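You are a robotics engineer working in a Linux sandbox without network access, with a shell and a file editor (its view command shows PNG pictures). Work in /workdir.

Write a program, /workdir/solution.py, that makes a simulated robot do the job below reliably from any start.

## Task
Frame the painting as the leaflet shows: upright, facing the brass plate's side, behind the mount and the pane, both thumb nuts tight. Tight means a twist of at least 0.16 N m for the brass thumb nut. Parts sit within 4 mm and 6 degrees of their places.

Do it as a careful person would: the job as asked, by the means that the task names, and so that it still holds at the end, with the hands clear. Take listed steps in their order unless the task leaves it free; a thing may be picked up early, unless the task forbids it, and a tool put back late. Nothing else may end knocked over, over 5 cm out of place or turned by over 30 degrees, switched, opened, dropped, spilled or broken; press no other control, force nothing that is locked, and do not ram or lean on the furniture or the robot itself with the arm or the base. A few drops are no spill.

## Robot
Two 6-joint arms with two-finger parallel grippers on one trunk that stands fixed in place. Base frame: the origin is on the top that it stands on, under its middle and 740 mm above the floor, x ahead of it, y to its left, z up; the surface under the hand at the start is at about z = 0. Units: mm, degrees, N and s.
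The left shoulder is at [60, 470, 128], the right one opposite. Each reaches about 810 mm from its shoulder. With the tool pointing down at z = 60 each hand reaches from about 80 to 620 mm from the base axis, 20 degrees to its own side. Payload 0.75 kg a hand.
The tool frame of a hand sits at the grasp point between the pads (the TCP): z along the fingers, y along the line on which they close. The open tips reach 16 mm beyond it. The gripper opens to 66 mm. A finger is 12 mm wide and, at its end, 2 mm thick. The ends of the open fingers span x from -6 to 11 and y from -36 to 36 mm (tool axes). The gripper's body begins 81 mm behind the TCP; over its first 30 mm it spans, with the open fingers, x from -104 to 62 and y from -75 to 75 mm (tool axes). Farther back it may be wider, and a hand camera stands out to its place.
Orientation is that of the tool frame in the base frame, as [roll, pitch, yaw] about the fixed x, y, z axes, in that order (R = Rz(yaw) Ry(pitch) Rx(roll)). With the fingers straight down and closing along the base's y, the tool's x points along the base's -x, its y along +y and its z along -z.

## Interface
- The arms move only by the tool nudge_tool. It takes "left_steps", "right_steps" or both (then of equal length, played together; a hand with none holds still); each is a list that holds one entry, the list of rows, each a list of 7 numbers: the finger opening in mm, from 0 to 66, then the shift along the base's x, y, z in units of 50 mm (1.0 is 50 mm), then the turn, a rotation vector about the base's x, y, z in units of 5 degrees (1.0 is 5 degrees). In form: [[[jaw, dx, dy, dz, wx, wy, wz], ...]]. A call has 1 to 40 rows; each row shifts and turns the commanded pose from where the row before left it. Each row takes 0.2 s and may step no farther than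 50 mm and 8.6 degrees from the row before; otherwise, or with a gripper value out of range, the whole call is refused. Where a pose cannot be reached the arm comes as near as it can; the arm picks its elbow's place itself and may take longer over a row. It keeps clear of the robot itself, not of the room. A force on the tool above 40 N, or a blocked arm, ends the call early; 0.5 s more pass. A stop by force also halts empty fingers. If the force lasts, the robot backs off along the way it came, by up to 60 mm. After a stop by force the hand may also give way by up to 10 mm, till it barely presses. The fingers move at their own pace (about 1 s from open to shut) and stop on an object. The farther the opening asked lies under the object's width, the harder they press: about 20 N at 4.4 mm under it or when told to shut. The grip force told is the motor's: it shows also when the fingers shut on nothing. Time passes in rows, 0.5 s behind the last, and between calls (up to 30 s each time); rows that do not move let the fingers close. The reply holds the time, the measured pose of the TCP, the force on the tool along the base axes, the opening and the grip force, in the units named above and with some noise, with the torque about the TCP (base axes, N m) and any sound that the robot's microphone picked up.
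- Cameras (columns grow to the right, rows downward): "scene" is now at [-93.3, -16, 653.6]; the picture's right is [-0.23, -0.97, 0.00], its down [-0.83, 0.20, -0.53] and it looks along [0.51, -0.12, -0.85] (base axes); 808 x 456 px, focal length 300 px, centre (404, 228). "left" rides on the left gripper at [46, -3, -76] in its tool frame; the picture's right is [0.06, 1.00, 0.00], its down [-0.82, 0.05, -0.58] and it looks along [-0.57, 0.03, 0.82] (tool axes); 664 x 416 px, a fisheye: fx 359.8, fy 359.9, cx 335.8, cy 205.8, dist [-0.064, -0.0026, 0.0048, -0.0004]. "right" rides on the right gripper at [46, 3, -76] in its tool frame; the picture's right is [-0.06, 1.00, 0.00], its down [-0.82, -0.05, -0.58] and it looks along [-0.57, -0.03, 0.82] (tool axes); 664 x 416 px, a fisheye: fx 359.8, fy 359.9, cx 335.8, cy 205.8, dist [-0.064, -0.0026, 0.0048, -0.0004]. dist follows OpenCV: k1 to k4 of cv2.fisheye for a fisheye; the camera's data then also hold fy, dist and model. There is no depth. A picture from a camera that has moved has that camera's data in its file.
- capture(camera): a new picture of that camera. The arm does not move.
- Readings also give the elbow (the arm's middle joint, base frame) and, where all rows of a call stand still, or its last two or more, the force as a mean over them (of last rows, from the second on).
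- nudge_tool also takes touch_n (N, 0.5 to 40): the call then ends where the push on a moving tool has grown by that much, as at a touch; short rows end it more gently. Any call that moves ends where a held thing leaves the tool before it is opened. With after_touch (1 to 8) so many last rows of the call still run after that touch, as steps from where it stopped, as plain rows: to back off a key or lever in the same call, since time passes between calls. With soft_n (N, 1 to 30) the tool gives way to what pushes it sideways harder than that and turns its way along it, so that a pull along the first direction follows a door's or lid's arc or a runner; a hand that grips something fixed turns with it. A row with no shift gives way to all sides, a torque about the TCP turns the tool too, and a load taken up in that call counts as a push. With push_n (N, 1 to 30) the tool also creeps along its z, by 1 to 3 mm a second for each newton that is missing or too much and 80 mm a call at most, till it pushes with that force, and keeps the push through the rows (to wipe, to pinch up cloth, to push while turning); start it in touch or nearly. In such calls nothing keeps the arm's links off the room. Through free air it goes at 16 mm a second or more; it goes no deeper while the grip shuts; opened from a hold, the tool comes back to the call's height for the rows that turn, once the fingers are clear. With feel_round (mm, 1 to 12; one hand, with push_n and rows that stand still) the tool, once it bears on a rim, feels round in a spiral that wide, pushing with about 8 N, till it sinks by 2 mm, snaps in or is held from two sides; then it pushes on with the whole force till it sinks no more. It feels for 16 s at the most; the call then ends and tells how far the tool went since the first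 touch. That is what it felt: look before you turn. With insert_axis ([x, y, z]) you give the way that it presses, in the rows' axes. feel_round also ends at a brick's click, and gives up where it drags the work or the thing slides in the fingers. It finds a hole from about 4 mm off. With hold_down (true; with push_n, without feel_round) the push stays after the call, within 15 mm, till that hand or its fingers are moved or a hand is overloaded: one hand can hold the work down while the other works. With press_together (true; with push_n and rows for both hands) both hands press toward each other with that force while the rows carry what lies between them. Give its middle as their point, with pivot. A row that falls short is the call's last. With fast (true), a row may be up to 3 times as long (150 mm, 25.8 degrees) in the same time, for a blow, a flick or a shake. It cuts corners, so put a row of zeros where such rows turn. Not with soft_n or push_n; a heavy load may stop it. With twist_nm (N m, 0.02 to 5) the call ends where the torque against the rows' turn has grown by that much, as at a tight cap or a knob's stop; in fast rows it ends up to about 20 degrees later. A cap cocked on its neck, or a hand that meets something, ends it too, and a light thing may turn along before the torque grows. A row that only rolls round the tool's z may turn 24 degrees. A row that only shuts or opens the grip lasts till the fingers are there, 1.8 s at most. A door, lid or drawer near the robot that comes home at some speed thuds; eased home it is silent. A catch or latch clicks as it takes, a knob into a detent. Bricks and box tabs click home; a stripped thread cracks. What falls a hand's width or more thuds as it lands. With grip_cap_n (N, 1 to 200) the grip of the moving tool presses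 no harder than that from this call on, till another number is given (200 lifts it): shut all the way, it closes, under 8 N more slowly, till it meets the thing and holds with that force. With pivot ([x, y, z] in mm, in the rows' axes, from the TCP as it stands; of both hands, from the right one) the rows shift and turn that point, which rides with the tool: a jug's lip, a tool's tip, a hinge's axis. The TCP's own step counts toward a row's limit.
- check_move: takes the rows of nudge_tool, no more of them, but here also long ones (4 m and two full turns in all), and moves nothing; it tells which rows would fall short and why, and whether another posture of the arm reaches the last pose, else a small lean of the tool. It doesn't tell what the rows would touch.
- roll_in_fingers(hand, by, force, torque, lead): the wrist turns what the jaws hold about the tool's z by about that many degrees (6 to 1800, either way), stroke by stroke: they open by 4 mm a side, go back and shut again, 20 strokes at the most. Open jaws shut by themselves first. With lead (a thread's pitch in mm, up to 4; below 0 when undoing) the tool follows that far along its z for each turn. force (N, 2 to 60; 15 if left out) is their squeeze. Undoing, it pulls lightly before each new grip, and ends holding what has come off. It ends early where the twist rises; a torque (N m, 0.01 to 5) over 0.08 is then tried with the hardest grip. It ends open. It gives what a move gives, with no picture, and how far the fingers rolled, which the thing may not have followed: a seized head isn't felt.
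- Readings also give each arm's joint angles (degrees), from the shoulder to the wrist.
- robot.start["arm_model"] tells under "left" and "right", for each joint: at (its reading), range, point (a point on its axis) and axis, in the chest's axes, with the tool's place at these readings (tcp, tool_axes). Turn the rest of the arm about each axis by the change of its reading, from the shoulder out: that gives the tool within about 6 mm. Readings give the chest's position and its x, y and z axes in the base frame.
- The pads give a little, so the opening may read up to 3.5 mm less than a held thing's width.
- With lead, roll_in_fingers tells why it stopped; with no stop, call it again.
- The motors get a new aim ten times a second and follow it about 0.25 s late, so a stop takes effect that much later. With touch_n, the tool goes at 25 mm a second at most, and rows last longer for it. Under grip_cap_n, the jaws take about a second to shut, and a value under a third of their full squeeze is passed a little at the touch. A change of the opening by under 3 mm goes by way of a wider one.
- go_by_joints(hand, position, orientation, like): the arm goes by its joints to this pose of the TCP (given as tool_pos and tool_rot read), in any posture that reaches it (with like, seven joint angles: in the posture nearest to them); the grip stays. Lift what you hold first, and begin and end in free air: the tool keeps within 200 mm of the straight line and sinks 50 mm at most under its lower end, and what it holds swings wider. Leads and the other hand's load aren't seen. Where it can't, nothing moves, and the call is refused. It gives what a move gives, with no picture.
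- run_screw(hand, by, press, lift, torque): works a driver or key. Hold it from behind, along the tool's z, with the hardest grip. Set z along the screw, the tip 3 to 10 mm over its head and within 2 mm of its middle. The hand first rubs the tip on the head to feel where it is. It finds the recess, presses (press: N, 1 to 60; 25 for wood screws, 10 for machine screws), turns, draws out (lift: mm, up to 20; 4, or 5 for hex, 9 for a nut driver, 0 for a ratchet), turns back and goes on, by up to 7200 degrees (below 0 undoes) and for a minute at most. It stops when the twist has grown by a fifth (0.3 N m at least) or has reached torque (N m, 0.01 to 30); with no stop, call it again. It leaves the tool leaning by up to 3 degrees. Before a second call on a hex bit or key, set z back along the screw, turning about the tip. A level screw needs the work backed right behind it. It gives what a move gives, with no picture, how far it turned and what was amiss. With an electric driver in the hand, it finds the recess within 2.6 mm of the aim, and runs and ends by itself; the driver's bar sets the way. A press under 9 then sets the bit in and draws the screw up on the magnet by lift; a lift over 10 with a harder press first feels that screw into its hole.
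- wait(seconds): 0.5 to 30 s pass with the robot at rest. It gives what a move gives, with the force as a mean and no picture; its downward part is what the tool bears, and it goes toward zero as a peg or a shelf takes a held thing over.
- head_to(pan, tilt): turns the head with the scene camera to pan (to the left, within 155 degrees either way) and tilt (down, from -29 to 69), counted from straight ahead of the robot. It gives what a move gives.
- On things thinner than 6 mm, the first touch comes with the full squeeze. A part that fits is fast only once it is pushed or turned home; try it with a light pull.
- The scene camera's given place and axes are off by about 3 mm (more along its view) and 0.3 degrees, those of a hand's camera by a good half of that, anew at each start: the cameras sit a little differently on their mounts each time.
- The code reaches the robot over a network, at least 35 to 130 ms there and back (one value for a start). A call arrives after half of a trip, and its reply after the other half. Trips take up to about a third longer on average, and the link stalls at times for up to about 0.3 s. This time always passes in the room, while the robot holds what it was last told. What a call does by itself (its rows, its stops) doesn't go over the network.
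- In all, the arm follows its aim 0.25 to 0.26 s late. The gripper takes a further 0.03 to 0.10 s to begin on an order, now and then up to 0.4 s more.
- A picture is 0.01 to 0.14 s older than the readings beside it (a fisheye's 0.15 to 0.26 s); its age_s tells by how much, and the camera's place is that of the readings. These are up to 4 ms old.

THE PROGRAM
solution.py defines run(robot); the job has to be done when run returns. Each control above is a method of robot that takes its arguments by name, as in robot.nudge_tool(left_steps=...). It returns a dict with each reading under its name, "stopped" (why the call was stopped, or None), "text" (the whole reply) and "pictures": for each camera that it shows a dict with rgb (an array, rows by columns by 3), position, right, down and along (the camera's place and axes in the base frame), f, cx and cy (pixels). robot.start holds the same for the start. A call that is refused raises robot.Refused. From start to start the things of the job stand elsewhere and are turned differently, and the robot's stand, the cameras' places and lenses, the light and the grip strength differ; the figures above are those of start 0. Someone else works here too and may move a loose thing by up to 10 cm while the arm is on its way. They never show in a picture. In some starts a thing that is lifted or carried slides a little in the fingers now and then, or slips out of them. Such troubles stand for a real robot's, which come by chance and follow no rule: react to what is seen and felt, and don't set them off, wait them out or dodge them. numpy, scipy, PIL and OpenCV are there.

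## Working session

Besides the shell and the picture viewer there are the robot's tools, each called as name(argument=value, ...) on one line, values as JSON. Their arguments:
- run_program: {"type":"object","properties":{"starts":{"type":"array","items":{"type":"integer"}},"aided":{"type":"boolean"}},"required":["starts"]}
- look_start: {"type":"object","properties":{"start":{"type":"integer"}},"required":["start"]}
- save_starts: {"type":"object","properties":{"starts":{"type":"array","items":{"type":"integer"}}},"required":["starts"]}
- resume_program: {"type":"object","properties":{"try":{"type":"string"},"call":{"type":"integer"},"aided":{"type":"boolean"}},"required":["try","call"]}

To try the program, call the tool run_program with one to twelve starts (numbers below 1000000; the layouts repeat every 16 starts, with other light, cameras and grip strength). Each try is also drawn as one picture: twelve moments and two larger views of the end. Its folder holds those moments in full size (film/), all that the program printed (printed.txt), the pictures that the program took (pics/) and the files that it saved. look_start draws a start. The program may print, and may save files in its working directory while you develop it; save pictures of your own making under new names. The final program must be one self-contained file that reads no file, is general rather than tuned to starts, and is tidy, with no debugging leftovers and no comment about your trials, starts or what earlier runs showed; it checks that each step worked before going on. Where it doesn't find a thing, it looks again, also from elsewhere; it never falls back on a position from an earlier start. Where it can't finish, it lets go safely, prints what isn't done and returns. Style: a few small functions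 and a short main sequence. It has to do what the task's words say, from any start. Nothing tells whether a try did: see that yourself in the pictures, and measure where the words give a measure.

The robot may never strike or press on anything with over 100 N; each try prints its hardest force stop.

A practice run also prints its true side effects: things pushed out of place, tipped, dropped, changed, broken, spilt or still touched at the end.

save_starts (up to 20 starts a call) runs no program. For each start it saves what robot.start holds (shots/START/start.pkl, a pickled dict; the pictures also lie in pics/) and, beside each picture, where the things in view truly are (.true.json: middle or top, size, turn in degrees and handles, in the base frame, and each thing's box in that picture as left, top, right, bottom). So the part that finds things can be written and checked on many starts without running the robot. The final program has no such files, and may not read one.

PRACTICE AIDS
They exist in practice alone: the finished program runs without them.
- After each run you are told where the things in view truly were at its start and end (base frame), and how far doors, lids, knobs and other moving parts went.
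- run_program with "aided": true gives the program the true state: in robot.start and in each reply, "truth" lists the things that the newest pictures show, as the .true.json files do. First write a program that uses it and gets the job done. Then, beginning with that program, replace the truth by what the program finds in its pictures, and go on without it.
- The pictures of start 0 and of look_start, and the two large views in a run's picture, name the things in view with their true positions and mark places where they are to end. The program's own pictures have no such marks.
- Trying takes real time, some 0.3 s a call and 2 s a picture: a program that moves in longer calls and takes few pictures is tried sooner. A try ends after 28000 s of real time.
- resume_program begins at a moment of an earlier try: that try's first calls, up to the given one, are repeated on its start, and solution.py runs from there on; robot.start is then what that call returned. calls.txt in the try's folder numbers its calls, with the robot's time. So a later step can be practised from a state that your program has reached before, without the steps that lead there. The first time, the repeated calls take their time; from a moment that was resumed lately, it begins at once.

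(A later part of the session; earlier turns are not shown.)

```bash
cd /workdir && cat src/a_shapes.py src/b_vision.py
```

```text
"""Assemble the box frame: sides, painting, mount, pane, top rail and two thumb nuts.

Models of the parts are fitted to the edges in the pictures. One Kalman filter holds the poses
of all things together with the errors of the arms and cameras. Lengths are mm, angles degrees.
"""
from copy import copy
from functools import cached_property, partial
from itertools import product
from math import acos, atan2, cos, degrees, hypot, radians, sin

import cv2
import numpy as np
from scipy.linalg import block_diag
from scipy.spatial.transform import Rotation
from scipy.special import expit

norm = np.linalg.norm


class Trouble(Exception):
    """A step did not work out; it may be tried again."""


# ---------------------------------------------------------------- poses (4 x 4 matrices)

def shift(x=0.0, y=0.0, z=0.0):
    T = np.eye(4)
    T[:3, 3] = x, y, z
    return T


def turn(axis, angle):
    i, j = {"x": (1, 2), "y": (2, 0), "z": (0, 1)}[axis]
    T = np.eye(4)
    T[i, i] = T[j, j] = cos(radians(angle))
    T[j, i] = sin(radians(angle))
    T[i, j] = -T[j, i]
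    return T


def inverse(T):
    U = np.eye(4)
    U[:3, :3] = T[:3, :3].T
    U[:3, 3] = -T[:3, 3] @ T[:3, :3]
    return U


def apply(T, points):
    return np.asarray(points, float) @ T[:3, :3].T + T[:3, 3]


def twist(x):
    """The pose for a shift and a rotation vector."""
    T = shift(*x[:3])
    T[:3, :3] = cv2.Rodrigues(np.radians(np.asarray(x[3:], float)))[0]
    return T


def untwist(T):
    return np.r_[T[:3, 3], Rotation.from_matrix(T[:3, :3]).as_rotvec(degrees=True)]


def lean(T):
    """The angle between a pose's z axis and the vertical."""
    return degrees(acos(min(1.0, abs(T[2, 2]))))


def grid(*axes):
    return np.array(list(product(*axes)), float)


DOWN = turn("y", 180)


class Boxes:
    """A set of posed boxes, given as (pose, [(low corner, high corner), ...]) pairs."""

    def __init__(self, groups):
        items = [(T, np.array(box, float)) for T, boxes in groups for box in boxes]
        self.poses = np.array([T @ shift(*box.mean(0)) for T, box in items]).reshape(-1, 4, 4)
        self.half = np.array([abs(box[1] - box[0]) / 2 for _, box in items]).reshape(-1, 1, 3)

    def local(self, points):
        return (points - self.poses[:, None, :3, 3]) @ self.poses[:, :3, :3]

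    def distance(self, points):
        gap = np.maximum(abs(self.local(points)) - self.half, 0)
        return np.sqrt((gap * gap).sum(-1).min(initial=1e6))

    def hide(self, points, eye, margin):
        """Which of the points the boxes, grown by the margin, hide from the eye."""
        start = self.local(points)
        way = self.local(eye[None]) - start + 1e-9
        a, b = (-self.half - margin - start) / way, (self.half + margin - start) / way
        near, far = np.minimum(a, b).max(-1), np.maximum(a, b).min(-1)
        return ((near < far) & (far > 0) & (near < 1)).any(0)

    def lowest(self):
        return (self.poses[:, 2, 3] - (abs(self.poses[:, 2, :3]) * self.half[:, 0]).sum(1)).min()

    def corners(self):
        signs = grid((-1, 1), (-1, 1), (-1, 1))
        return [apply(T, signs * half) for T, half in zip(self.poses, self.half)]


def skin(boxes, step):
    """Points on the faces of the boxes, at most a step apart."""
    found = []
    for low, high in boxes:
        points = grid(*(np.linspace(a, b, int(np.ceil(abs(b - a) / step)) + 1) for a, b in zip(low, high)))
        found.append(points[(np.isclose(points, low) | np.isclose(points, high)).any(1)])
    return np.vstack(found)


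# ---------------------------------------------------------------- the parts
# Each origin is at the part's foot. The frame's x runs from its brass plate to its back.

ROD_Y, ROD_TOP, SILL, BED = 86.5, 166.0, 34.0, 36.0
SIDE_HEIGHT, SHEET_HEIGHT, RAIL_HEIGHT, LIP = 104.0, 102.0, 21.0, 5.0
GROOVE_PITCH, SLOT_PITCH, SLOT_FLOOR = 9.4, 55.0, 14.0
PAD = np.array([3.5, 0, 9])  # the middle of the finger pads, in tool axes


class Shape:
    """What is known of a part: its bulk, its edges, its colours and where it can be gripped."""

    def __init__(self, boxes=(), hull=None, dark=True):
        self.boxes = list(boxes)
        self.hull = hull or self.boxes
        self.dark = dark
        self.edges = np.zeros((0, 4, 3))
        self.bars = np.zeros((0, 7))
        self.dome = None
        self.glass = False
        self.tints = []
        self.grips = []
        self.tips = np.zeros((1, 3))

    def line(self, a, b, count, face=(0, 0, 0), other_face=(0, 0, 0)):
        """An edge from a to b; the face vectors lead from it across the faces that meet there."""
        a, b = np.array(a, float), np.array(b, float)
        along = (b - a) / norm(b - a)
        new = [(a + t * (b - a), along, face, other_face) for t in np.arange(1, count + 1) / (count + 1)]
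        self.edges = np.vstack([self.edges, new])

    def outline(self, low, high, counts):
        """The twelve edges of a box."""
        box = np.array([low, high], float)
        for axis, i, j in product(range(3), (0, 1), (0, 1)):
            u, v = (axis + 1) % 3, (axis + 2) % 3
            ends, faces = box.copy(), np.zeros((2, 3))
            ends[:, u], ends[:, v] = box[i, u], box[j, v]
            faces[0, u], faces[1, v] = box[1 - i, u] - box[i, u], box[1 - j, v] - box[j, v]
            if counts[axis]:
                self.line(*ends, counts[axis], *faces)

    def hole(self, centre, radius, count):
        for angle in np.arange(count) * 360 / count:
            out, along = turn("z", angle)[:3, :2].T
            self.edges = np.vstack([self.edges, [(centre + radius * out, along, -radius * out, -radius * out)]])

    def bar(self, a, b, radius, count):
        along = np.subtract(b, a) / norm(np.subtract(b, a))
        self.bars = np.vstack([self.bars, [[*p, *along, radius] for p in np.linspace(a, b, count)]])

    def grip(self, point, width, opening, headings, tilts, cost=0.0, pad=PAD):
        for heading, tilt in product(headings, tilts):
            pose = shift(*point) @ turn("z", heading) @ turn("y", -tilt) @ DOWN @ shift(*-pad)
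            self.grips.append(Grip(pose, width, opening, cost + (tilt / 35) ** 2))

    def samples(self, eye, pixel):
        """The edge points as seen from the eye: place, direction and the two face vectors."""
        found = [self.edges]
        if len(self.bars):
            at, along = self.bars[:, :3], self.bars[:, 3:6]
            across = np.cross(along, at - eye)
            across /= norm(across, axis=1, keepdims=True)
            radius = self.bars[:, 6] * (abs(across[:, 0]) if self.glass else 1)
            across *= np.maximum(radius, 1.25 * pixel)[:, None]
            found += [np.stack([at + s * across, along, -2 * s * across, -2 * s * across], 1)[radius > 0.15 * pixel]
                      for s in (1, -1)]
        if self.dome is not None:
            sight = self.dome.mean(0) - eye
            sight /= norm(sight)
            u, v = np.linalg.svd(sight[None])[2][1:]
            angles = np.arange(36) * np.pi / 18
            out = np.outer(np.cos(angles), u) + np.outer(np.sin(angles), v)
            rays = self.dome - eye
            at = self.dome[(rays @ out.T / (rays @ sight)[:, None]).argmax(0)]
            found.append(np.stack([at, np.cross(sight, out), -10 * out, -10 * out], 1))
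        return np.vstack(found)

    @cached_property
    def skin(self):
        return skin(self.hull, 14)


class Grip:
    """A pose of the tool in a part's frame, with the part's width there and the opening to come with."""

    def __init__(self, pose, width, opening, cost):
        self.pose, self.width, self.opening, self.cost = pose, width, opening, cost


TILTS = (0, 10, -10, 20, -20, 28, -28, 36, -36)


def plinth_shape():
    slate = (-42.9, -118, 0), (42.9, 118, 20)
    rods = [((-1.8, y - 1.8, SILL), (1.8, y + 1.8, ROD_TOP)) for y in (ROD_Y, -ROD_Y)]
    lips = [((s * 20, -99, SILL), (s * 22, 99, 38.8)) for s in (1, -1)]
    shape = Shape([slate, ((-22, -99, 20), (22, 99, SILL))] + lips + rods,
                  [slate, ((-22, -99, 20), (22, 99, 39))] + rods)
    shape.outline(*slate, (10, 20, 2))
    for s in (1, -1):
        shape.line((s * 22, -99, 20), (s * 22, 99, 20), 16, (s * 21, 0, 0), (0, 0, 19))
        shape.line((s * 22, -99, 38.8), (s * 22, 99, 38.8), 16)
        shape.line((-18, s * 99, 20), (18, s * 99, 20), 5, (0, s * 19, 0), (0, 0, 14))
        shape.line((-18, s * 99, SILL), (18, s * 99, SILL), 5)
        shape.bar((0, s * ROD_Y, 42), (0, s * ROD_Y, 162), 2.55, 14)
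    shape.tints = [("slate", grid((-38, 0, 38), (-112, 112), [20])), ("slate", grid([-35], (-70, 0, 70), [20])),
                   ("walnut", grid((-15, 15), (-93, -50, 0, 50, 93), [35])), ("brass", grid([-43], (-15, 0, 15), [10]))]
    shape.dark = False
    return shape


def side_shape():
    top = SIDE_HEIGHT
    ribs = [(-17, -11.6), (-7.2, -2.2), (2.2, 7.2), (11.6, 17)]
    shape = Shape([((-8.5, -17, 0), (8.5, 17, top))] + [((-16.5, a, 0), (-8.5, b, top - 3)) for a, b in ribs]
                  + [((-16.5, s * 14, 0), (-8.5, s * 17, top)) for s in (1, -1)],
                  [((-16.5, -17, 0), (8.5, 17, top))])
    for z, along in ((0, (0, 0, top)), (top, (0, 0, -top))):
        shape.line((8.5, -17, z), (8.5, 17, z), 9, (-17, 0, 0), along)
        shape.hole(np.array([0, 0, z]), 3.9, 10)
        for s in (1, -1):
            shape.line((-16.5, s * 17, z), (8.5, s * 17, z), 7, (0, -s * 34, 0), along)
            shape.line((-16.5, s * 14, z), (-16.5, s * 17, z), 1, (25, 0, 0), along)
            shape.line((-16.5, s * 3.7, z), (-16.5, s * 5.7, z), 1, (25, 0, 0), along)
        for y in (-GROOVE_PITCH, 0, GROOVE_PITCH):
            shape.line((-8.5, y - 2, z), (-8.5, y + 2, z), 1, (17, 0, 0), along)
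    for s in (1, -1):
        shape.line((8.5, s * 17, 0), (8.5, s * 17, top), 12, (-25, 0, 0), (0, -s * 34, 0))
        shape.line((-16.5, s * 17, 0), (-16.5, s * 17, top), 12, (25, 0, 0), (0, -s * 34, 0))
        for y, rib in ((2.2, 5), (7.2, -5), (11.6, 5.4)):
            shape.line((-16.5, s * y, 0), (-16.5, s * y, top), 4, (0, s * rib, 0), (0, -s * rib, 0))
    shape.tints = [("walnut", grid((-14, -4, 6), (-14, 0, 14), (3, 27, 52, 77, 101)))]
    shape.grip((-3, 0, top - 19), 34, 58, (0, 180), TILTS)
    shape.grip((-4, 0, top - 19), 25, 50, (90, 270), (0, 15, -15), cost=4)
    return shape


def sheet_shape(kind):
    top = SHEET_HEIGHT
    plate = (-1.5, -76, 0), (1.5, 76, top)
    shape = Shape([plate] if kind == "painting" else [], [plate], dark=False)
    if kind == "pane":
        shape.glass = shape.dark = True
        for s, z in ((1, 0), (-1, top)):
            shape.bar((0, -72, z), (0, 72, z), 1.5, 13)
            shape.bar((0, s * 76, 5), (0, s * 76, top - 5), 1.5, 7)
            for y in (-76.5, 76.5):
                shape.line((-1, y, z), (1, y, z), 3, (0, -y, 0), (0, -y, 0))
        shape.tints = [("glass", grid([0], np.linspace(-72, 72, 9), [top - 1]))]
    else:
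        shape.outline(*plate, (1, 18, 13))
    if kind == "mount":
        shape.outline((-1.5, -55, 18), (1.5, 55, top - 18), (0, 9, 6))
        shape.boxes = [((-1.5, s * 55, 0), (1.5, s * 76, top)) for s in (1, -1)]
        shape.boxes += [((-1.5, -76, z), (1.5, 76, z + 18)) for z in (0, top - 18)]
        shape.tints = [("cream", np.vstack([grid([0], (-70, -35, 0, 35, 70), [94]), grid([0], (-68, 68), (50, 72))]))]
    if kind == "painting":
        shape.tints = [("brass", grid([-1.5], (-70, -35, 0, 35, 70), [36]))]
    shape.grip((0, 0, top - 10), 3, 24, (90, 270), TILTS)
    shape.tips = grid([0], (-73, 73), [0])
    return shape


def rail_shape():
    top = RAIL_HEIGHT
    lips = [((s * 20, -99, 0), (s * 22, 99, LIP + 1)) for s in (1, -1)]
    shape = Shape([((-22, -99, LIP), (22, 99, top))] + lips, [((-22, -99, 0), (22, 99, top))])
    for s in (1, -1):
        shape.hole(np.array([0, s * ROD_Y, top]), 3.5, 8)
        shape.line((s * 22, -99, top), (s * 22, 99, top), 24, (-s * 44, 0, 0), (0, 0, -top))
        shape.line((s * 22, -99, 0), (s * 22, 99, 0), 18, (-s * 44, 0, 0), (0, 0, top))
        shape.line((-22, s * 99, top), (22, s * 99, top), 9, (0, -s * 99, 0), (0, 0, LIP - top))
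        shape.line((-18, s * 99, LIP), (18, s * 99, LIP), 6, (0, -s * 99, 0), (0, 0, top - LIP))
        for t in (1, -1):
            shape.line((s * 22, t * 99, 0), (s * 22, t * 99, top), 3, (-s * 44, 0, 0), (0, -t * 99, 0))
    shape.tints = [("walnut", grid((-19, 0, 19), np.linspace(-96, 96, 7), (3, 19)))]
    shape.grip((0, 0, 12.5), 44, 66, (90, 270), TILTS)
    shape.tips = grid([0], (-ROD_Y, ROD_Y), [LIP])
    return shape


def nut_shape():
    shape = Shape([((-6, -6, 3), (6, 6, 17))], [((-12, -12, 0), (12, 12, 21))], dark=False)
    profile = [(8.2, 0), (12, 3.5)] + [(12 * cos(a), 13 + 8 * sin(a)) for a in np.linspace(0, np.pi / 2, 10)]
    shape.dome = np.array([(r * cos(a), r * sin(a), z) for r, z in profile for a in np.arange(48) * np.pi / 24])
    shape.tints = [("brass", np.vstack([grid((-6, 6), (-6, 6), (6, 14)), grid([0], (-8, 8), [10])]))]
    shape.grip((0, 0, 10.5), 24, 48, range(0, 360, 30), (0, 20, -20), pad=PAD * (0, 0, 1))
    return shape


def block_shape():
    box = (-75, -50, 0), (75, 50, 30)
    shape = Shape([box], dark=False)
    shape.outline(*box, (12, 10, 2))
    return shape


def leaflet_shape():
    def on_page(heights, ys):
        return grid(heights, ys) @ np.array([(143, 0, 265), (0, 1, 0)])

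    shape = Shape([], [((18 * k, -210, 0), (193, 210, 33 * (k + 1))) for k in range(8)], dark=False)
    shape.skin = on_page(np.linspace(0, 1, 11), range(-210, 211, 30))
    corners = on_page((0.003, 1), (-210, 210))
    for a, b in ((0, 1), (1, 3), (3, 2), (2, 0)):
        shape.line(corners[a], corners[b], 20)
    shape.tints = [("walnut", on_page((0.13, 0.19), range(-140, -50, 20))),
                   ("paper", on_page((0.03, 0.3, 0.6, 0.9), (-204, 204))), ("paper", on_page([0.97], (-100, 0)))]
    return shape


def finger_outline(opening, side):
    """A finger's outline as its hand's camera sees it, in tool axes."""
    points = [(24, 62, -36), (24, 17, -33), (17.6, 21.8, -29.4), (8.4, 2.7, 16), (9.2, 0.1, 16.6), (-1.4, 0, 16.3),
              (-15.5, 3.9, -22.9), (-24.6, 6.4, -47.6), (-33, 8.5, -72), (-10, 62, -72)]
    return (np.array(points) + (0, opening / 2, 0)) * (1, side, 1)


def fingers_shape(opening):
    shape = Shape(dark=False)
    for side, (k, count) in product((1, -1), ((2, 14), (4, 5), (5, 10), (6, 8))):
        shape.line(*finger_outline(opening, side)[k:k + 2], count)
    return shape


def joined(parts):
    """One shape out of (pose, shape) pairs."""
    whole = Shape(dark=False)
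    for T, shape in parts:
        offset = T[:3, 3]
        whole.boxes += [np.array(box) + offset for box in shape.boxes]
        whole.edges = np.vstack([whole.edges, shape.edges + np.vstack([offset, np.zeros((3, 3))])])
        whole.bars = np.vstack([whole.bars, shape.bars + np.r_[offset, np.zeros(4)]])
        whole.tints += [(tint, points + offset) for tint, points in shape.tints]
< truncated lines 350-401 >
...he camera's axes."""
        dense = np.vstack([np.linspace(a, b, 6) for a, b in zip(outline, np.roll(outline, -1, 0))])
        polygon = [np.rint(self.project(dense)).astype(np.int32)]
        cv2.fillPoly(self.free, polygon, 0)
        cv2.polylines(self.free, polygon, True, 0, 7)

    @cached_property
    def slopes(self):
        """The colour gradients at three scales, coarse to fine."""
        levels = []
        for blur in (3.0, 1.7, 0.8):
            smooth = cv2.GaussianBlur(np.log(self.image + 25), (0, 0), blur) * hypot(blur, 1) / 8
            levels.append(np.dstack([cv2.Sobel(smooth, -1, 1, 0), cv2.Sobel(smooth, -1, 0, 1)]))
        return levels

    @cached_property
    def tints(self):
        """For each material, how well each pixel's colour fits it, judged against the table's colour."""
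        pixels = grid(range(0, self.size[0], 6), range(0, self.size[1], 6))
        x, y, _ = self.on_plane(pixels, 0).T
        bench = (x > 0) & (x < 550) & (abs(y) < 520) & (self.read(self.free, pixels) > 0)
        colours = self.read(self.image, pixels[bench] if bench.sum() > 50 else pixels)
        warmth = colours[:, 0] * 1.5 - colours[:, 2]
        table = np.median(colours[warmth >= np.median(warmth)], 0)
        red, light, blue = np.moveaxis(np.log((self.image + 4) / (table + 4)), -1, 0)
        red, yellow = red - light, light - blue
        grey = expit((-yellow - 0.1) / 0.025)
        return {"walnut": expit((red - 0.06) / 0.025) * expit((-light - 0.3) / 0.08) * expit((0.42 - yellow) / 0.06),
                "brass": expit((yellow - 0.3) / 0.07) * expit((light + 2) / 0.1),
                "slate": grey * expit((-light - 0.4) / 0.06) * expit((light + 1.4) / 0.1),
                "paper": grey * expit((light + 0.6) / 0.08),
                "cream": expit((-yellow - 0.04) / 0.015) * expit((light + 0.8) / 0.08),
                "glass": expit((0.6 * yellow - red - 0.04) / 0.012) * expit((-red - 0.02) / 0.012)
                * expit((light + 0.9) / 0.08),
                "table": (abs(red) < 0.06) & (abs(yellow) < 0.09) & (light > -0.9)}

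    @cached_property
    def rims(self):
        """The same view in which only green shows, as darkness: the rim of the pane is green."""
        view = copy(self)
        view.__dict__.pop("slopes", None)
        view.image = np.dstack([100 + np.log(self.image + 40) @ np.float32([195, -260, 65])] * 3).clip(0)
        return view

    def nearest_edges(self, pixels, normals, darker, spread):
        """For each point, how far along its normal the likeliest edge lies, and how strong it is."""
        reach = np.ceil(2.5 * spread + 1.5)
        steps = np.arange(-reach, reach + 0.1, 0.5)
        sideways = normals[:, None, None, ::-1] * (1, -1) * np.array([-1.3, 0, 1.3])[:, None, None]
        where = pixels[:, None, None] + normals[:, None, None] * steps[:, None] + sideways
        strips = cv2.remap(self.image, where.reshape(len(pixels), -1, 2).astype(np.float32), None,
                           cv2.INTER_CUBIC, borderMode=cv2.BORDER_REPLICATE).reshape(len(pixels), 3, -1, 3).mean(1)
        slope = strips[:, 2:] - strips[:, :-2]
        size = norm(slope, axis=-1)
        middle = size[:, 1:-1]
        strength = middle / (middle + 3 + 0.035 * strips[:, 2:-2].mean(-1))
        strength = strength * np.where(slope[:, 1:-1].sum(-1) * darker[:, None] > 0, 0.6, 1)
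        peaks = (middle > size[:, :-2]) & (middle >= size[:, 2:])
        score = peaks * strength ** 2 * np.exp(-0.5 * (steps[2:-2] / spread) ** 2)
        i, j = np.arange(len(pixels)), score.argmax(1)
        a, b, c = size[i, j], size[i, j + 1], size[i, j + 2]
        offset = steps[j + 2] + 0.25 * np.clip((a - c) / (a - 2 * b + c - 1e-9), -1, 1)
        return offset, strength[i, j] * (score[i, j] > 0.015)


class Fit:
    """A shape's pose in one view, found from a guess (in camera axes) and that guess's covariance."""

    def __init__(self, view, shape, guess, covariance, screens):
        self.view = view.rims if shape.glass else view
        self.shape, self.guess, self.screens = shape, guess, screens
        self.root = np.linalg.cholesky(covariance + 1e-6 * np.eye(6))
        self.bulk = Boxes([(np.eye(4), shape.boxes)])
        self.eye = view.camera.eye()
        self.pose, self.quality, self.rows, self.misses = guess, 0.0, None, None
        *self.expected, self.share = self.edges(guess)

    def edges(self, pose):
        """The visible edge points: pixels, normals, darker sides, motion with the pose, and their share of all."""
        view, eye = self.view, inverse(pose)[:3, 3]
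        samples = self.shape.samples(eye, norm(eye) / view.focal[0])
        at, along, face, other_face = np.moveaxis(samples[~self.bulk.hide(samples[:, 0], eye, -0.2)], 1, 0)
        pixels = view.project(apply(pose, at))

        def motion(way):
            return (view.project(apply(pose, at + 0.02 * way)) - pixels) / 0.02

        normals = motion(along)[:, ::-1] * (-1, 1)
        normals /= norm(normals, axis=1, keepdims=True) + 1e-9
        a, b = (motion(face) * normals).sum(1), (motion(other_face) * normals).sum(1)
        distinct = (a * b >= 0) | (np.minimum(abs(a), abs(b)) > 3)
        keep = distinct & (view.read(view.free, pixels) > 0)
        keep &= ~self.screens.hide(apply(self.eye @ pose, at), self.eye[:3, 3], 0.5)
        darker = np.sign(a) * (a * b > 0) * self.shape.dark
        ways = list(np.eye(3)) + [np.cross(np.radians(axis), at) for axis in np.eye(3)]
        flow = np.stack([motion(way) for way in ways], -1)
        return pixels[keep], normals[keep], darker[keep], flow[keep], keep.sum() / max(distinct.sum(), 1)

    def candidates(self, draws):
        """Poses worth refining, from a random search that narrows from coarse to fine."""
        pixels, normals, darker, flow = self.expected
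        if len(pixels) < 8:
            return []
        every = slice(None, None, 1 + len(pixels) // 110)
        pixels, normals, darker, flow = pixels[every], normals[every], darker[every], flow[every] @ self.root
        across = np.einsum("ni,nij->nj", normals, flow)
        _, reach, axes = np.linalg.svd(across / np.sqrt(len(across)), full_matrices=False)
        if reach[0] < 0.8:
            return [self.guess]
        random = np.random.default_rng(0)
        best = np.zeros((1, 6))
        for level, step in ((0 if reach[0] > 4 else 1, 1e3), (1, 3.0), (1, 1.5), (2, 0.8)):
            noise = random.normal(size=(draws, 6)) * np.minimum(step / (reach + 1e-9), 1.2 if step > 9 else 0.4) @ axes
            tries = np.vstack([best, best[random.integers(len(best), size=draws)] + noise])
            slopes = self.view.read(self.view.slopes[level], pixels + np.moveaxis(flow @ tries.T, -1, 0))
            slope = slopes[..., :3] * normals[:, :1] + slopes[..., 3:] * normals[:, 1:]
            size = norm(slope, axis=-1)
            score = (size / (size + 0.12) * np.where(slope.sum(-1) * darker > 0, 0.5, 1)).mean(1)
            ranked = tries[np.argsort(0.003 * (tries ** 2).sum(1) - score)[:200]]
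            best = spaced(ranked, ranked @ axes.T * reach, 1.5, 8)
        return [self.guess] + [self.guess @ twist(self.root @ x) for x in best[:2]]

    def refine(self, pose):
        prior = np.linalg.inv(self.root)
        for spread in (2.2, 1.6, 1.2, 1.0, 1.0):
            pixels, normals, darker, flow, _ = self.edges(pose)
            if len(pixels) < 8:
                return
            offsets, strength = self.view.nearest_edges(pixels, normals, darker, spread)
            across = np.einsum("ni,nij->nj", normals, flow)
            drift, misses = prior @ untwist(inverse(self.guess) @ pose), offsets
            for _ in range(3):
                weights = strength / np.hypot(0.5 * spread, misses) / np.sqrt(1 + len(pixels) / 60)
                step = np.linalg.lstsq(np.vstack([across * weights[:, None], prior]),
                                       np.r_[offsets * weights, -drift], rcond=None)[0]
                misses = offsets - across @ step
            pose = pose @ twist(step)
        hits = np.clip(strength / 0.5, 0, 1) ** 2 * np.exp(-0.5 * (misses / 0.7) ** 2)
        quality = hits.sum() / (max(len(hits), len(self.expected[0])) + 4) - 0.004 * norm(drift) ** 2
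        if quality > self.quality:
            self.pose, self.quality = pose, quality
            basis, self.rows = np.linalg.qr(across * weights[:, None])
            self.misses = basis.T @ (misses * weights)

    def solve(self, draws=700):
        for pose in self.candidates(draws):
            self.refine(pose)
        return self


def spaced(items, places, gap, count):
    """The first few items whose places lie at least a gap apart."""
    chosen, left = [], np.arange(len(items))
    while len(left) and len(chosen) < count:
        chosen.append(left[0])
        left = left[norm(places[left] - places[left[0]], axis=1) > gap]
    return items[chosen]


def colour_score(view, shape, pose, open_ground, offsets=np.zeros((1, 3))):
    """How well the colours speak for the shape at the pose moved by each offset, from -1 to 1."""
    total = 0
    for tint, points in shape.tints:
        pixels = view.pixels(apply(pose, points) + offsets[:, None])
        total += ((2 * view.read(view.tints[tint], pixels) - 1) * view.read(open_ground, pixels)).sum(1)
    return total / sum(len(points) for _, points in shape.tints)


def bare_table(view, taken):
    """The part of the picture that shows the table top and none of the given boxes."""
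    table = cv2.morphologyEx(view.tints["table"].astype(np.uint8), cv2.MORPH_OPEN, np.ones((7, 7), np.uint8))
    pixels = np.argwhere(table[::3, ::3])[:, ::-1] * 3
    x, y, _ = view.on_plane(pixels, 0).T
    ground = np.zeros_like(table)
    near = pixels[(x > -200) & (x < 800) & (abs(y) < 700)].astype(np.int32)
    if len(near):
        cv2.fillConvexPoly(ground, cv2.convexHull(near), 1)
    for corners in taken.corners():
        polygon = cv2.convexHull(np.rint(np.clip(view.pixels(corners), -5000, 5000)).astype(np.int32))
        cv2.fillConvexPoly(ground, polygon, 0)
        cv2.polylines(ground, [polygon], True, 0, 2)
    return ground * view.free


def colour_guesses(view, shape, rest, ground, count):
    """The poses on the table at which the colours speak most for the shape, resting as given."""
    if not shape.tints:
        return []
    tint, points = shape.tints[0]
    anchor = points[len(points) // 2]
    pixels = np.argwhere((view.tints[tint] > 0.5) & (ground > 0))[:, ::-1]
    if not len(pixels):
        return []
    extent = norm(np.ptp(apply(rest, np.vstack([p for _, p in shape.tints]))[:, :2], axis=0))
    step = np.clip(extent / 50, 2.5, 7)
    spots = np.unique(np.rint(view.on_plane(pixels, apply(rest, anchor)[2]) / step), axis=0) * step
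    found = []
    for yaw in np.arange(0, 360, 4 if extent > 100 else 15):
        pose = turn("z", yaw) @ rest
        offsets = (spots - apply(pose, anchor)) * (1, 1, 0)
        scores = colour_score(view, shape, pose, ground, offsets)
        found.append(np.c_[scores, offsets[:, :2], np.full(len(scores), yaw)][scores > -0.2])
    found = np.vstack(found)
    found = found[np.argsort(-found[:, 0])[:4000]]
    heading = np.radians(found[:, 3:]) * (shape.dome is None)
    places = np.c_[found[:, 1:3], np.cos(heading) * extent / 2, np.sin(heading) * extent / 2]
    return [shift(x, y) @ turn("z", yaw) @ rest for _, x, y, yaw in spaced(found, places, 4 * step, count)]


# ---------------------------------------------------------------- what the robot believes

class Belief:
    """A Kalman filter over all small corrections: of the arms, the cameras and the things."""

    def __init__(self):
        self.mean, self.cov = np.zeros(0), np.zeros((0, 0))

    def add(self, sigma):
        part = np.arange(len(self.mean), len(self.mean) + len(sigma))
        self.mean = np.r_[self.mean, np.zeros(len(sigma))]
        self.cov = block_diag(self.cov, np.diag(np.square(sigma)))
        return part

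    def reset(self, part, sigma):
        self.mean[part] = self.cov[part] = self.cov[:, part] = 0
        self.cov[part, part] = np.square(sigma)

    def blur(self, part, covariance):
        self.cov[np.ix_(part, part)] += covariance

    def slope(self, pose, parts):
        """How the result of pose() moves, in its own axes, with each of the named corrections."""
        back, slope = inverse(pose()), np.zeros((6, len(self.mean)))
        for k in np.unique(parts):
            self.mean[k] += 1e-3
            D = back @ pose()
            self.mean[k] -= 1e-3
            slope[:, k] = np.r_[D[:3, 3], np.degrees([D[2, 1], D[0, 2], D[1, 0]])] / 1e-3
        return slope

    def doubt(self, pose, parts):
        slope = self.slope(pose, parts)
        return slope @ self.cov @ slope.T

    def update(self, pose, parts, seen, rows, misses=0.0):
        """Take in that rows times the twist from seen to pose() equals misses, with unit noise."""
        before = self.mean.copy()
        noise = np.eye(len(rows)) + rows @ rows.T * 0.1 ** 2
        for _ in range(3):
            H = rows @ self.slope(pose, parts)
            gain = np.linalg.solve(H @ self.cov @ H.T + noise, H @ self.cov).T
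            news = misses - rows @ untwist(inverse(seen) @ pose()) + H @ (self.mean - before)
            self.mean = before + gain @ news
        kept = np.eye(len(before)) - gain @ H
        self.cov = kept @ self.cov @ kept.T + gain @ noise @ gain.T


class Thing:
    """A part whose pose is known relative to its parent: the table (None), an arm or another thing."""

    def __init__(self, name, shape, belief):
        self.name, self.shape, self.belief = name, shape, belief
        self.part = belief.add(np.ones(6))
        self.parent = self.place = self.grip = None

    def forget(self):
        self.parent = self.place = self.grip = None

    @property
    def known(self):
        return self.place is not None and (not isinstance(self.parent, Thing) or self.parent.known)

    def pose(self):
        local = self.place @ twist(self.belief.mean[self.part])
        return self.parent.pose() @ local if self.parent else local

    def parts(self):
        return np.r_[self.part, self.parent.parts()] if self.parent else self.part

    def put(self, pose, sigma, parent=None, axes=None):
        """Believe it at the pose; the sigmas count along the given axes, by default the base's."""
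        self.parent, self.place = parent, inverse(parent.pose()) @ pose if parent else pose
        self.belief.reset(self.part, np.zeros(6))
        self.belief.blur(self.part, spread(pose, sigma, axes))


def spread(pose, sigma, axes=None):
    """The covariance in a pose's own axes of shifts along, and turns about, other axes."""
    T = inverse(pose) @ (shift(*pose[:3, 3]) if axes is None else axes)
    R = T[:3, :3]
    carry = np.block([[R, np.radians(np.cross(T[:3, 3], R.T).T)], [np.zeros((3, 3)), R]])
    return carry @ np.diag(np.square(sigma)) @ carry.T
```

```bash
cd /workdir && cat src/c_robot.py src/d_world.py
```

```text
# ---------------------------------------------------------------- the robot

UPPER_ARM, FOREARM, HAND = np.array([59.55, 0, 300]), 300.0, 199.75
JOINT_LOW, JOINT_HIGH = np.array([-150, -95, 19, -110, 15, -167]), np.array([150, 64, 168, 110, 120, 167])
ARM_FOOT = [((-x, -y, -128), (x, y, top)) for x, y, top in ((105, 50, -108), (50, 105, -108), (78, 78, -108), (55, 55, 20))]
TRUNK = [((-55, -55, 0), (55, 55, 15)), ((-70, -35, 15), (35, 35, 130)), ((-130, -40, 130), (0, 40, 400))]


def links(q):
    """The poses of the upper arm, the forearm and the tool, seen from the shoulder."""
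    upper = turn("z", q[0]) @ turn("y", q[1])
    fore = upper @ shift(*UPPER_ARM) @ turn("y", q[2] - 90)
    wrist = fore @ shift(FOREARM) @ turn("x", q[3]) @ turn("y", q[4]) @ turn("x", q[5])
    return upper, fore, wrist @ turn("y", 90) @ shift(z=HAND)


def joints_for(tool):
    """The joint angles for a tool pose seen from the shoulder; beyond its reach the arm is straight."""
    x, y, z = apply(tool, (0, 0, -HAND))
    out, length = hypot(x, y), norm(UPPER_ARM)
    span = hypot(out, z)
    rise = atan2(z, out) + acos(np.clip((length ** 2 + span ** 2 - FOREARM ** 2) / (2 * length * span), -1, 1))
    waist, shoulder = degrees(atan2(y, x)), degrees(atan2(UPPER_ARM[2], UPPER_ARM[0]) - rise)
    pitch = -degrees(atan2(z - length * sin(rise), out - length * cos(rise)))
    W = turn("y", -pitch) @ turn("z", -waist) @ tool @ turn("y", -90)
    wrist = atan2(W[1, 0], -W[2, 0]), acos(np.clip(W[0, 0], -1, 1)), atan2(W[0, 1], W[0, 2])
    return np.array([waist, shoulder, pitch - shoulder + 90, *np.degrees(wrist)])


def leeway(q):
    """How far the joints are from their limits."""
    return min((q - JOINT_LOW).min(), (JOINT_HIGH - q).min())


def hand_boxes(opening):
    finger = [(-4, 11, 0, 7, 6, 16.5), (-10, 14, 0, 13, -8, 6), (-15, 17, 2, 19, -22, -8),
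              (-25, 22, 3, 42, -50, -22), (-35, 15, 5, 42, -81, -50)]
    boxes = [((x0, s * (opening / 2 + y0), z0), (x1, s * (opening / 2 + y1), z1))
             for x0, x1, y0, y1, z0, z1 in finger for s in (1, -1)]
    return boxes + [((-40, -75, -115), (33, 75, -81)), ((-104, -25, -135), (-35, 25, -81)),
                    ((33, -13, -100), (62, 13, -70)), ((-35, -35, -230), (35, 35, -115))]


class Link:
    """The robot and its latest readings."""

    def __init__(self, robot):
        self.robot, self.reading = robot, robot.start

    def call(self, control, **arguments):
        try:
            reply = getattr(self.robot, control)(**arguments)
        except self.robot.Refused as refusal:
            raise Trouble(f"{control} was refused: {refusal}") from refusal
        if "left_tool_pos" in reply:
            self.reading = reply
        return reply

    def picture(self, camera):
        return self.call("capture", camera=camera)["pictures"][camera]


class Head:
    """The scene camera."""

    def __init__(self, link, belief):
        self.link, self.belief = link, belief
        self.part = belief.add([3, 3, 6, 0.3, 0.3, 0.3])
        self.given = np.eye(4)

    def eye(self):
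        return self.given @ twist(self.belief.mean[self.part])

    def eye_parts(self):
        return self.part

    def view(self):
        picture = self.link.picture("scene")
        u, _, v = np.linalg.svd(np.transpose([picture[axis] for axis in ("right", "down", "along")]))
        self.given[:3] = np.c_[u @ v, picture["position"]]
        return View(picture, self)


class Arm:
    """An arm with its hand camera. Poses are true ones: the readings with their errors taken out."""

    def __init__(self, name, link, belief):
        self.name, self.link, self.belief = name, link, belief
        self.side = 1 if name == "left" else -1
        self.shoulder = shift(60, 470 * self.side, 128)
        self.camera = (shift(46.5, -2.75 * self.side, -76) @ turn("z", -90 - 3.45 * self.side)
                       @ turn("x", 35.1) @ turn("z", 180))
        self.offsets = belief.add([2, 1, 1, 4, 2, 4])
        self.sag = belief.add([0.4, 0.4])
        self.play = belief.add(np.zeros(6))
        self.foot = belief.add([3, 3, 3, 0.5, 0.5, 0.5])
        self.mount = belief.add([1.2, 1.2, 2.5, 0.3, 0.3, 0.3])
        belief.update(self.pose, self.parts(), self.pose(), np.eye(6)[:3] / 8)
        self.command, self.jaw, self.in_step = self.joints(), self.opening(), False
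        self.bias = np.zeros(6)

    def opening(self):
        return self.link.reading[self.name + "_gripper_width"]

    def joints(self):
        roll, pitch, yaw = self.link.reading[self.name + "_tool_rot"]
        place = self.link.reading[self.name + "_tool_pos"] - self.shoulder[:3, 3]
        return joints_for(shift(*place) @ turn("z", yaw) @ turn("y", pitch) @ turn("x", roll))

    @staticmethod
    def load(q):
        """The weight on the shoulder and on the elbow, as shares of their usual ones."""
        forearm = sin(radians(q[1] + q[2]))
        return np.array([0.95 * sin(radians(q[1] + 11)) + 0.68 * forearm, forearm])

    def errors(self, q):
        mean = self.belief.mean
        return mean[self.offsets] + mean[self.play] + np.r_[0, mean[self.sag] * self.load(q), 0, 0, 0]

    def root(self):
        return self.shoulder @ twist(self.belief.mean[self.foot])

    def frames(self, q=None):
        q = self.joints() if q is None else q
        return self.root() @ np.array(links(q + self.errors(q)))

    def pose(self, q=None):
        return self.frames(q)[2]

    def parts(self):
        return np.r_[self.offsets, self.sag, self.play, self.foot]

    def eye(self):
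        return self.pose() @ self.lens()

    def lens(self):
        return self.camera @ twist(self.belief.mean[self.mount])

    def eye_parts(self):
        return np.r_[self.parts(), self.mount]

    def solve(self, pose):
        """The joint readings at which the tool has the pose."""
        q = joints_for(inverse(self.root()) @ pose)
        return q - self.errors(q - self.errors(q))

    def bulk(self, q=None, opening=None):
        upper, fore, tool = self.frames(q)
        return [(upper, [((-35, -40, 30), (35, 40, 330)), ((0, -40, 265), (90, 40, 335))]),
                (fore, [((0, -35, -30), (FOREARM, 35, 30))]),
                (tool, hand_boxes(self.opening() if opening is None else opening))]

    def view(self):
        view = View(self.link.picture(self.name), self)
        for side in (1, -1):
            view.cover(apply(inverse(self.lens()), finger_outline(self.opening(), side)))
        return view

    def viewpoint(self, target, distance, tilt, roll, swing=0):
        """A tool pose from which the hand's camera sees the target between the fingers."""
        x, y, _ = target - self.shoulder[:3, 3]
        attitude = turn("z", degrees(atan2(y, x)) + swing) @ turn("y", -tilt) @ DOWN @ turn("z", roll)
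        return shift(*target) @ attitude @ shift(*-self.camera[:3, 3] - distance * turn("y", -25)[:3, 2])

    def lag(self, q, direction):
        """How far weight and friction leave each joint from its command after a turn in the direction."""
        shoulder, elbow = self.load(q)
        friction = np.array([0.1, 0.1 + 0.85 * max(shoulder, 0.2), 0.4, 0.09, 0.12, 0.1])
        return self.bias + (0, 1.15 * shoulder, 0.5 * elbow, 0, 0, 0) - direction * friction

    def rows_to(self, command, stride):
        """Rows that carry the command on along a straight line in joint space."""
        rough = [links(q)[2] for q in np.linspace(self.command, command, 9)]
        steps = np.array([untwist(inverse(a) @ b) for a, b in zip(rough, rough[1:])])
        count = 1 + int(8 * max(norm(steps[:, :3], axis=1).max() / stride, norm(steps[:, 3:], axis=1).max() / 7.5))
        poses = [links(q)[2] for q in np.linspace(self.command, command, count + 1)]
        self.command = command
        return [np.r_[self.jaw, (b - a)[:3, 3] / 50, untwist(b @ inverse(a))[3:] / 5].tolist()
                for a, b in zip(poses, poses[1:])]

    def send(self, rows, **stops):
        rows = rows + [[float(self.jaw), 0, 0, 0, 0, 0, 0]] * 2
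        for first in range(0, len(rows), 40):
            stopped = self.link.call("nudge_tool", **{self.name + "_steps": [rows[first:first + 40]]}, **stops)["stopped"]
            if stopped:
                self.lose_step()
                if stops and "torque" in stopped:
                    return True
                raise Trouble(f"the {self.name} arm was stopped: {stopped}")
        return False

    def lose_step(self):
        """The robot has changed the command by itself: go on from the readings."""
        self.command, self.in_step = self.joints(), False

    def regain_step(self):
        """In free air, tell the robot the command outright."""
        if not self.in_step:
            tool = self.shoulder @ links(self.command)[2]
            self.link.call("go_by_joints", hand=self.name, position=tool[:3, 3].tolist(),
                           orientation=Rotation.from_matrix(tool[:3, :3]).as_euler("xyz", degrees=True).tolist())
            self.in_step = True

    def drive(self, way, stride=30):
        """Go through the joint angles, leading each joint by its lag."""
        rows, last = [], self.joints()
        for q in way:
            moving = abs(q - last) > 0.04
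            rows += self.rows_to(np.where(moving, q - self.lag(q, np.sign(q - last)), self.command), stride)
            last = np.where(moving, q, last)
        self.belief.reset(self.play, np.full(6, 0.05))
        self.send(rows)

    def glide(self, pose, stride=6):
        """Go to the pose along a straight line."""
        start = self.pose()
        step = untwist(inverse(start) @ pose)
        count = 1 + int(max(norm(step[:3]) / stride, norm(step[3:]) / 5))
        way = [self.solve(start @ twist(step * k / count)) for k in range(count + 1)]
        if min(map(leeway, way)) < min(-4.5, leeway(way[0])) or abs(np.diff(way, axis=0)).max() > 20:
            raise Trouble(f"the {self.name} arm does not reach")
        self.drive(way[1:], 3 * stride)

    def swung(self, q, drop):
        """The joints with the tool lowered by the shoulder alone, which hardly moves it sideways."""
        return q + (0, degrees(drop / norm(links(q)[2][:2, 3])), 0, 0, 0, 0)

    def miss(self, pose, points):
        """How far points of the tool are from their places at the pose; height counts little."""
        tool = self.pose()
        gaps = (apply(tool, points) - apply(pose, points)) * (1, 1, 0.35)
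        return hypot(norm(gaps, axis=1).max(), 0.4 * norm(untwist(inverse(pose) @ tool)[3:]))

    def settle(self, pose, points, tolerance):
        """In free air, aim at the pose till the tool is there, and learn the joints' bias on the way."""
        goal = self.solve(pose)
        for _ in range(6):
            if self.miss(pose, points) < tolerance:
                return
            start = self.joints()
            wanted = abs(goal - start) > (0.04, 0.2, 0.25, 0.04, 0.04, 0.04)
            self.drive([np.where(wanted, goal, start)], 10)
            self.bias = np.clip(self.bias + 0.25 * wanted * np.clip(self.joints() - goal, -0.5, 0.5), -0.7, 0.7)

    def roll(self, angle, pace, **stops):
        """Turn the last joint alone, by the pace a row. Tells whether a stop on torque ended it."""
        count = int(abs(angle) / pace) + 1
        axis = links(self.command)[2][:3, 2]
        self.command = self.command + (0, 0, 0, 0, 0, angle)
        return self.send([[float(self.jaw), 0, 0, 0, *(axis * angle / count / 5).tolist()]] * count, **stops)

    def set_jaw(self, opening):
        self.jaw = opening
        self.send([[float(opening), 0, 0, 0, 0, 0, 0]])


# ---------------------------------------------------------------- the workplace
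# Doubts are given as sigmas of a shift along and a turn about x, y and z.

JUST_FOUND = (20, 20, 0.3, 0.1, 0.1, 15)
SHOVED = (10, 10, 0, 0, 0, 12)
NUDGED = (2, 2, 0, 0, 0, 1)
IN_GUIDES = (0.7, 1.2, 0.3, 0.3, 0.7, 1.2)
GOOD_FIT = 0.4


class World:
    """The robot and the things, and all ways to look at them."""

    def __init__(self, robot):
        self.link, self.belief = Link(robot), Belief()
        self.head = Head(self.link, self.belief)
        self.arms = [Arm(name, self.link, self.belief) for name in ("left", "right")]
        self.things, self.plinth_seen = [], False
        self.plinth = self.add("plinth", plinth_shape())
        self.leaflet = self.add("leaflet", leaflet_shape())
        self.block = self.add("block", block_shape())
        self.sheets = [self.add(kind, sheet_shape(kind)) for kind in ("painting", "mount", "pane")]
        self.rail = self.add("top rail", rail_shape())
        self.sides = [self.add("side", side_shape()) for _ in range(2)]
        self.nuts = [self.add("thumb nut", nut_shape()) for _ in range(2)]
        self.slots = {sheet: shift(slot * SLOT_PITCH, 0, SLOT_FLOOR) for sheet, slot in zip(self.sheets, (-1, 1, 0))}
        for sheet in self.sheets:
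            sheet.parent, sheet.place = self.block, self.slots[sheet]
            self.belief.reset(sheet.part, IN_GUIDES)

    def add(self, name, shape):
        self.things.append(Thing(name, shape, self.belief))
        return self.things[-1]

    def known(self, without=()):
        return [thing for thing in self.things if thing.known and thing not in without]

    def body(self, without=None):
        """The robot's own boxes."""
        fixed = [(np.eye(4), TRUNK)] + [(arm.shoulder, ARM_FOOT) for arm in self.arms]
        return fixed + [group for arm in self.arms if arm is not without for group in arm.bulk()]

    def screens(self, view, without):
        return Boxes([(thing.pose(), thing.shape.boxes) for thing in self.known(without)] + self.body(view.camera))

    @staticmethod
    def in_view(view, thing):
        return lambda: inverse(view.camera.eye()) @ thing.pose(), np.r_[view.camera.eye_parts(), thing.parts()]

    def fit(self, view, thing):
        """Fit the thing in the view, as near to where it is believed as the belief demands."""
        pose, parts = self.in_view(view, thing)
        doubt = self.belief.doubt(pose, parts) + np.diag([0.1] * 3 + [0.02] * 3)
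        return Fit(view, thing.shape, pose(), doubt, self.screens(view, [thing])).solve()

    def accept(self, view, thing, fit):
        self.belief.update(*self.in_view(view, thing), fit.pose, fit.rows, fit.misses)

    def observe(self, view, thing):
        """Correct the belief by the thing if the view shows it, and tell how well it fits."""
        fit = self.fit(view, thing)
        if fit.quality > GOOD_FIT:
            self.accept(view, thing, fit)
        return fit.quality

    def track(self, views, thing, slack):
        """Tell whether the views show the thing. It has moved, within the slack, if that fits them clearly better."""
        edge_on = [view for view in views if thing in self.sheets and thing.parent is view.camera]
        telling = [view for view in views if view not in edge_on]
        before, outcomes = (self.belief.mean, self.belief.cov), []
        for first, moved in [(0, False)] + [(k, True) for k in range(len(telling))]:
            self.belief.mean, self.belief.cov = map(np.copy, before)
            self.belief.blur(thing.part, slack * moved)
            fits = [self.observe(view, thing) for view in telling[first:] + telling[:first] + edge_on]
            score = np.maximum(np.subtract(fits, 0.04 * moved), GOOD_FIT).sum() - 0.01 * moved
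            outcomes.append((score, max(fits[:len(telling)], default=0), self.belief.mean, self.belief.cov))
        _, best, self.belief.mean, self.belief.cov = max(outcomes, key=lambda outcome: outcome[0])
        return best > GOOD_FIT

    def look(self, cameras, without=None):
        """Take a picture with each camera, and correct the belief by the frame and the parts that stand about."""
        views = [camera.view() for camera in cameras]
        self.plinth_seen = self.track(views, self.plinth, spread(self.plinth.pose(), NUDGED))
        for view, thing in product(views, self.known([without, self.plinth, self.leaflet, self.block] + self.nuts)):
            self.observe(view, thing)
        return views

    def confirm(self, view, thing):
        """Tell whether the view shows the thing, by its edges and its colours, about where it is believed."""
        if not self.track([view], thing, spread(thing.pose(), SHOVED)):
            return False
        return not thing.shape.tints or colour_score(view, thing.shape, thing.pose(), view.free)[0] > -0.3

    def search(self, view, thing, guesses=None):
        """Look for the thing at the guesses, or else all over the table."""
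        riders = [other for other in self.things if other.parent is thing]
        shape = thing.shape
        if thing is self.block:
            shape = joined([(np.eye(4), shape)] + [(rider.place, rider.shape) for rider in riders])
        taken = [(other.pose(), other.shape.hull) for other in self.known([thing] + riders)]
        ground = view.free if thing is self.leaflet else bare_table(view, Boxes(taken + self.body(view.camera)))
        screens, back = self.screens(view, [thing] + riders), inverse(view.camera.eye())
        best, best_score = None, 0.6
        for guess in guesses or colour_guesses(view, shape, np.eye(4), ground, 14):
            doubt = spread(guess, (5, 5, 0.5, 0.1, 0.1, 6))
            doubt += self.belief.doubt(lambda: inverse(view.camera.eye()) @ guess, view.camera.eye_parts())
            fit = Fit(view, shape, back @ guess, doubt, screens).solve(400)
            score = fit.quality + 0.5 * colour_score(view, shape, view.camera.eye() @ fit.pose, ground)[0]
            if fit.quality > 0.25 and score > best_score:
                best, best_score = fit, score
        if best:
            thing.put(level(view.camera.eye() @ best.pose), JUST_FOUND)
            self.accept(view, thing, best)
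        return best

    def survey(self, camera):
        """Forget the loose things that the camera should see and does not, then search for all that are missing."""
        view = camera.view()
        bases = [sheet.parent for sheet in self.sheets]
        loose = [thing for thing in self.things
                 if thing in bases or thing.shape.tints and thing.parent is None and thing not in self.sheets]
        for thing in loose:
            if thing.known and self.fit(view, thing).share > 0.6 and not self.confirm(view, thing):
                thing.forget()
        for thing in loose:
            if not thing.known:
                self.search(view, thing)


def level(pose):
    """The pose set upright on the table."""
    return shift(*pose[:2, 3]) @ turn("z", degrees(atan2(pose[1, 0], pose[0, 0])))
```

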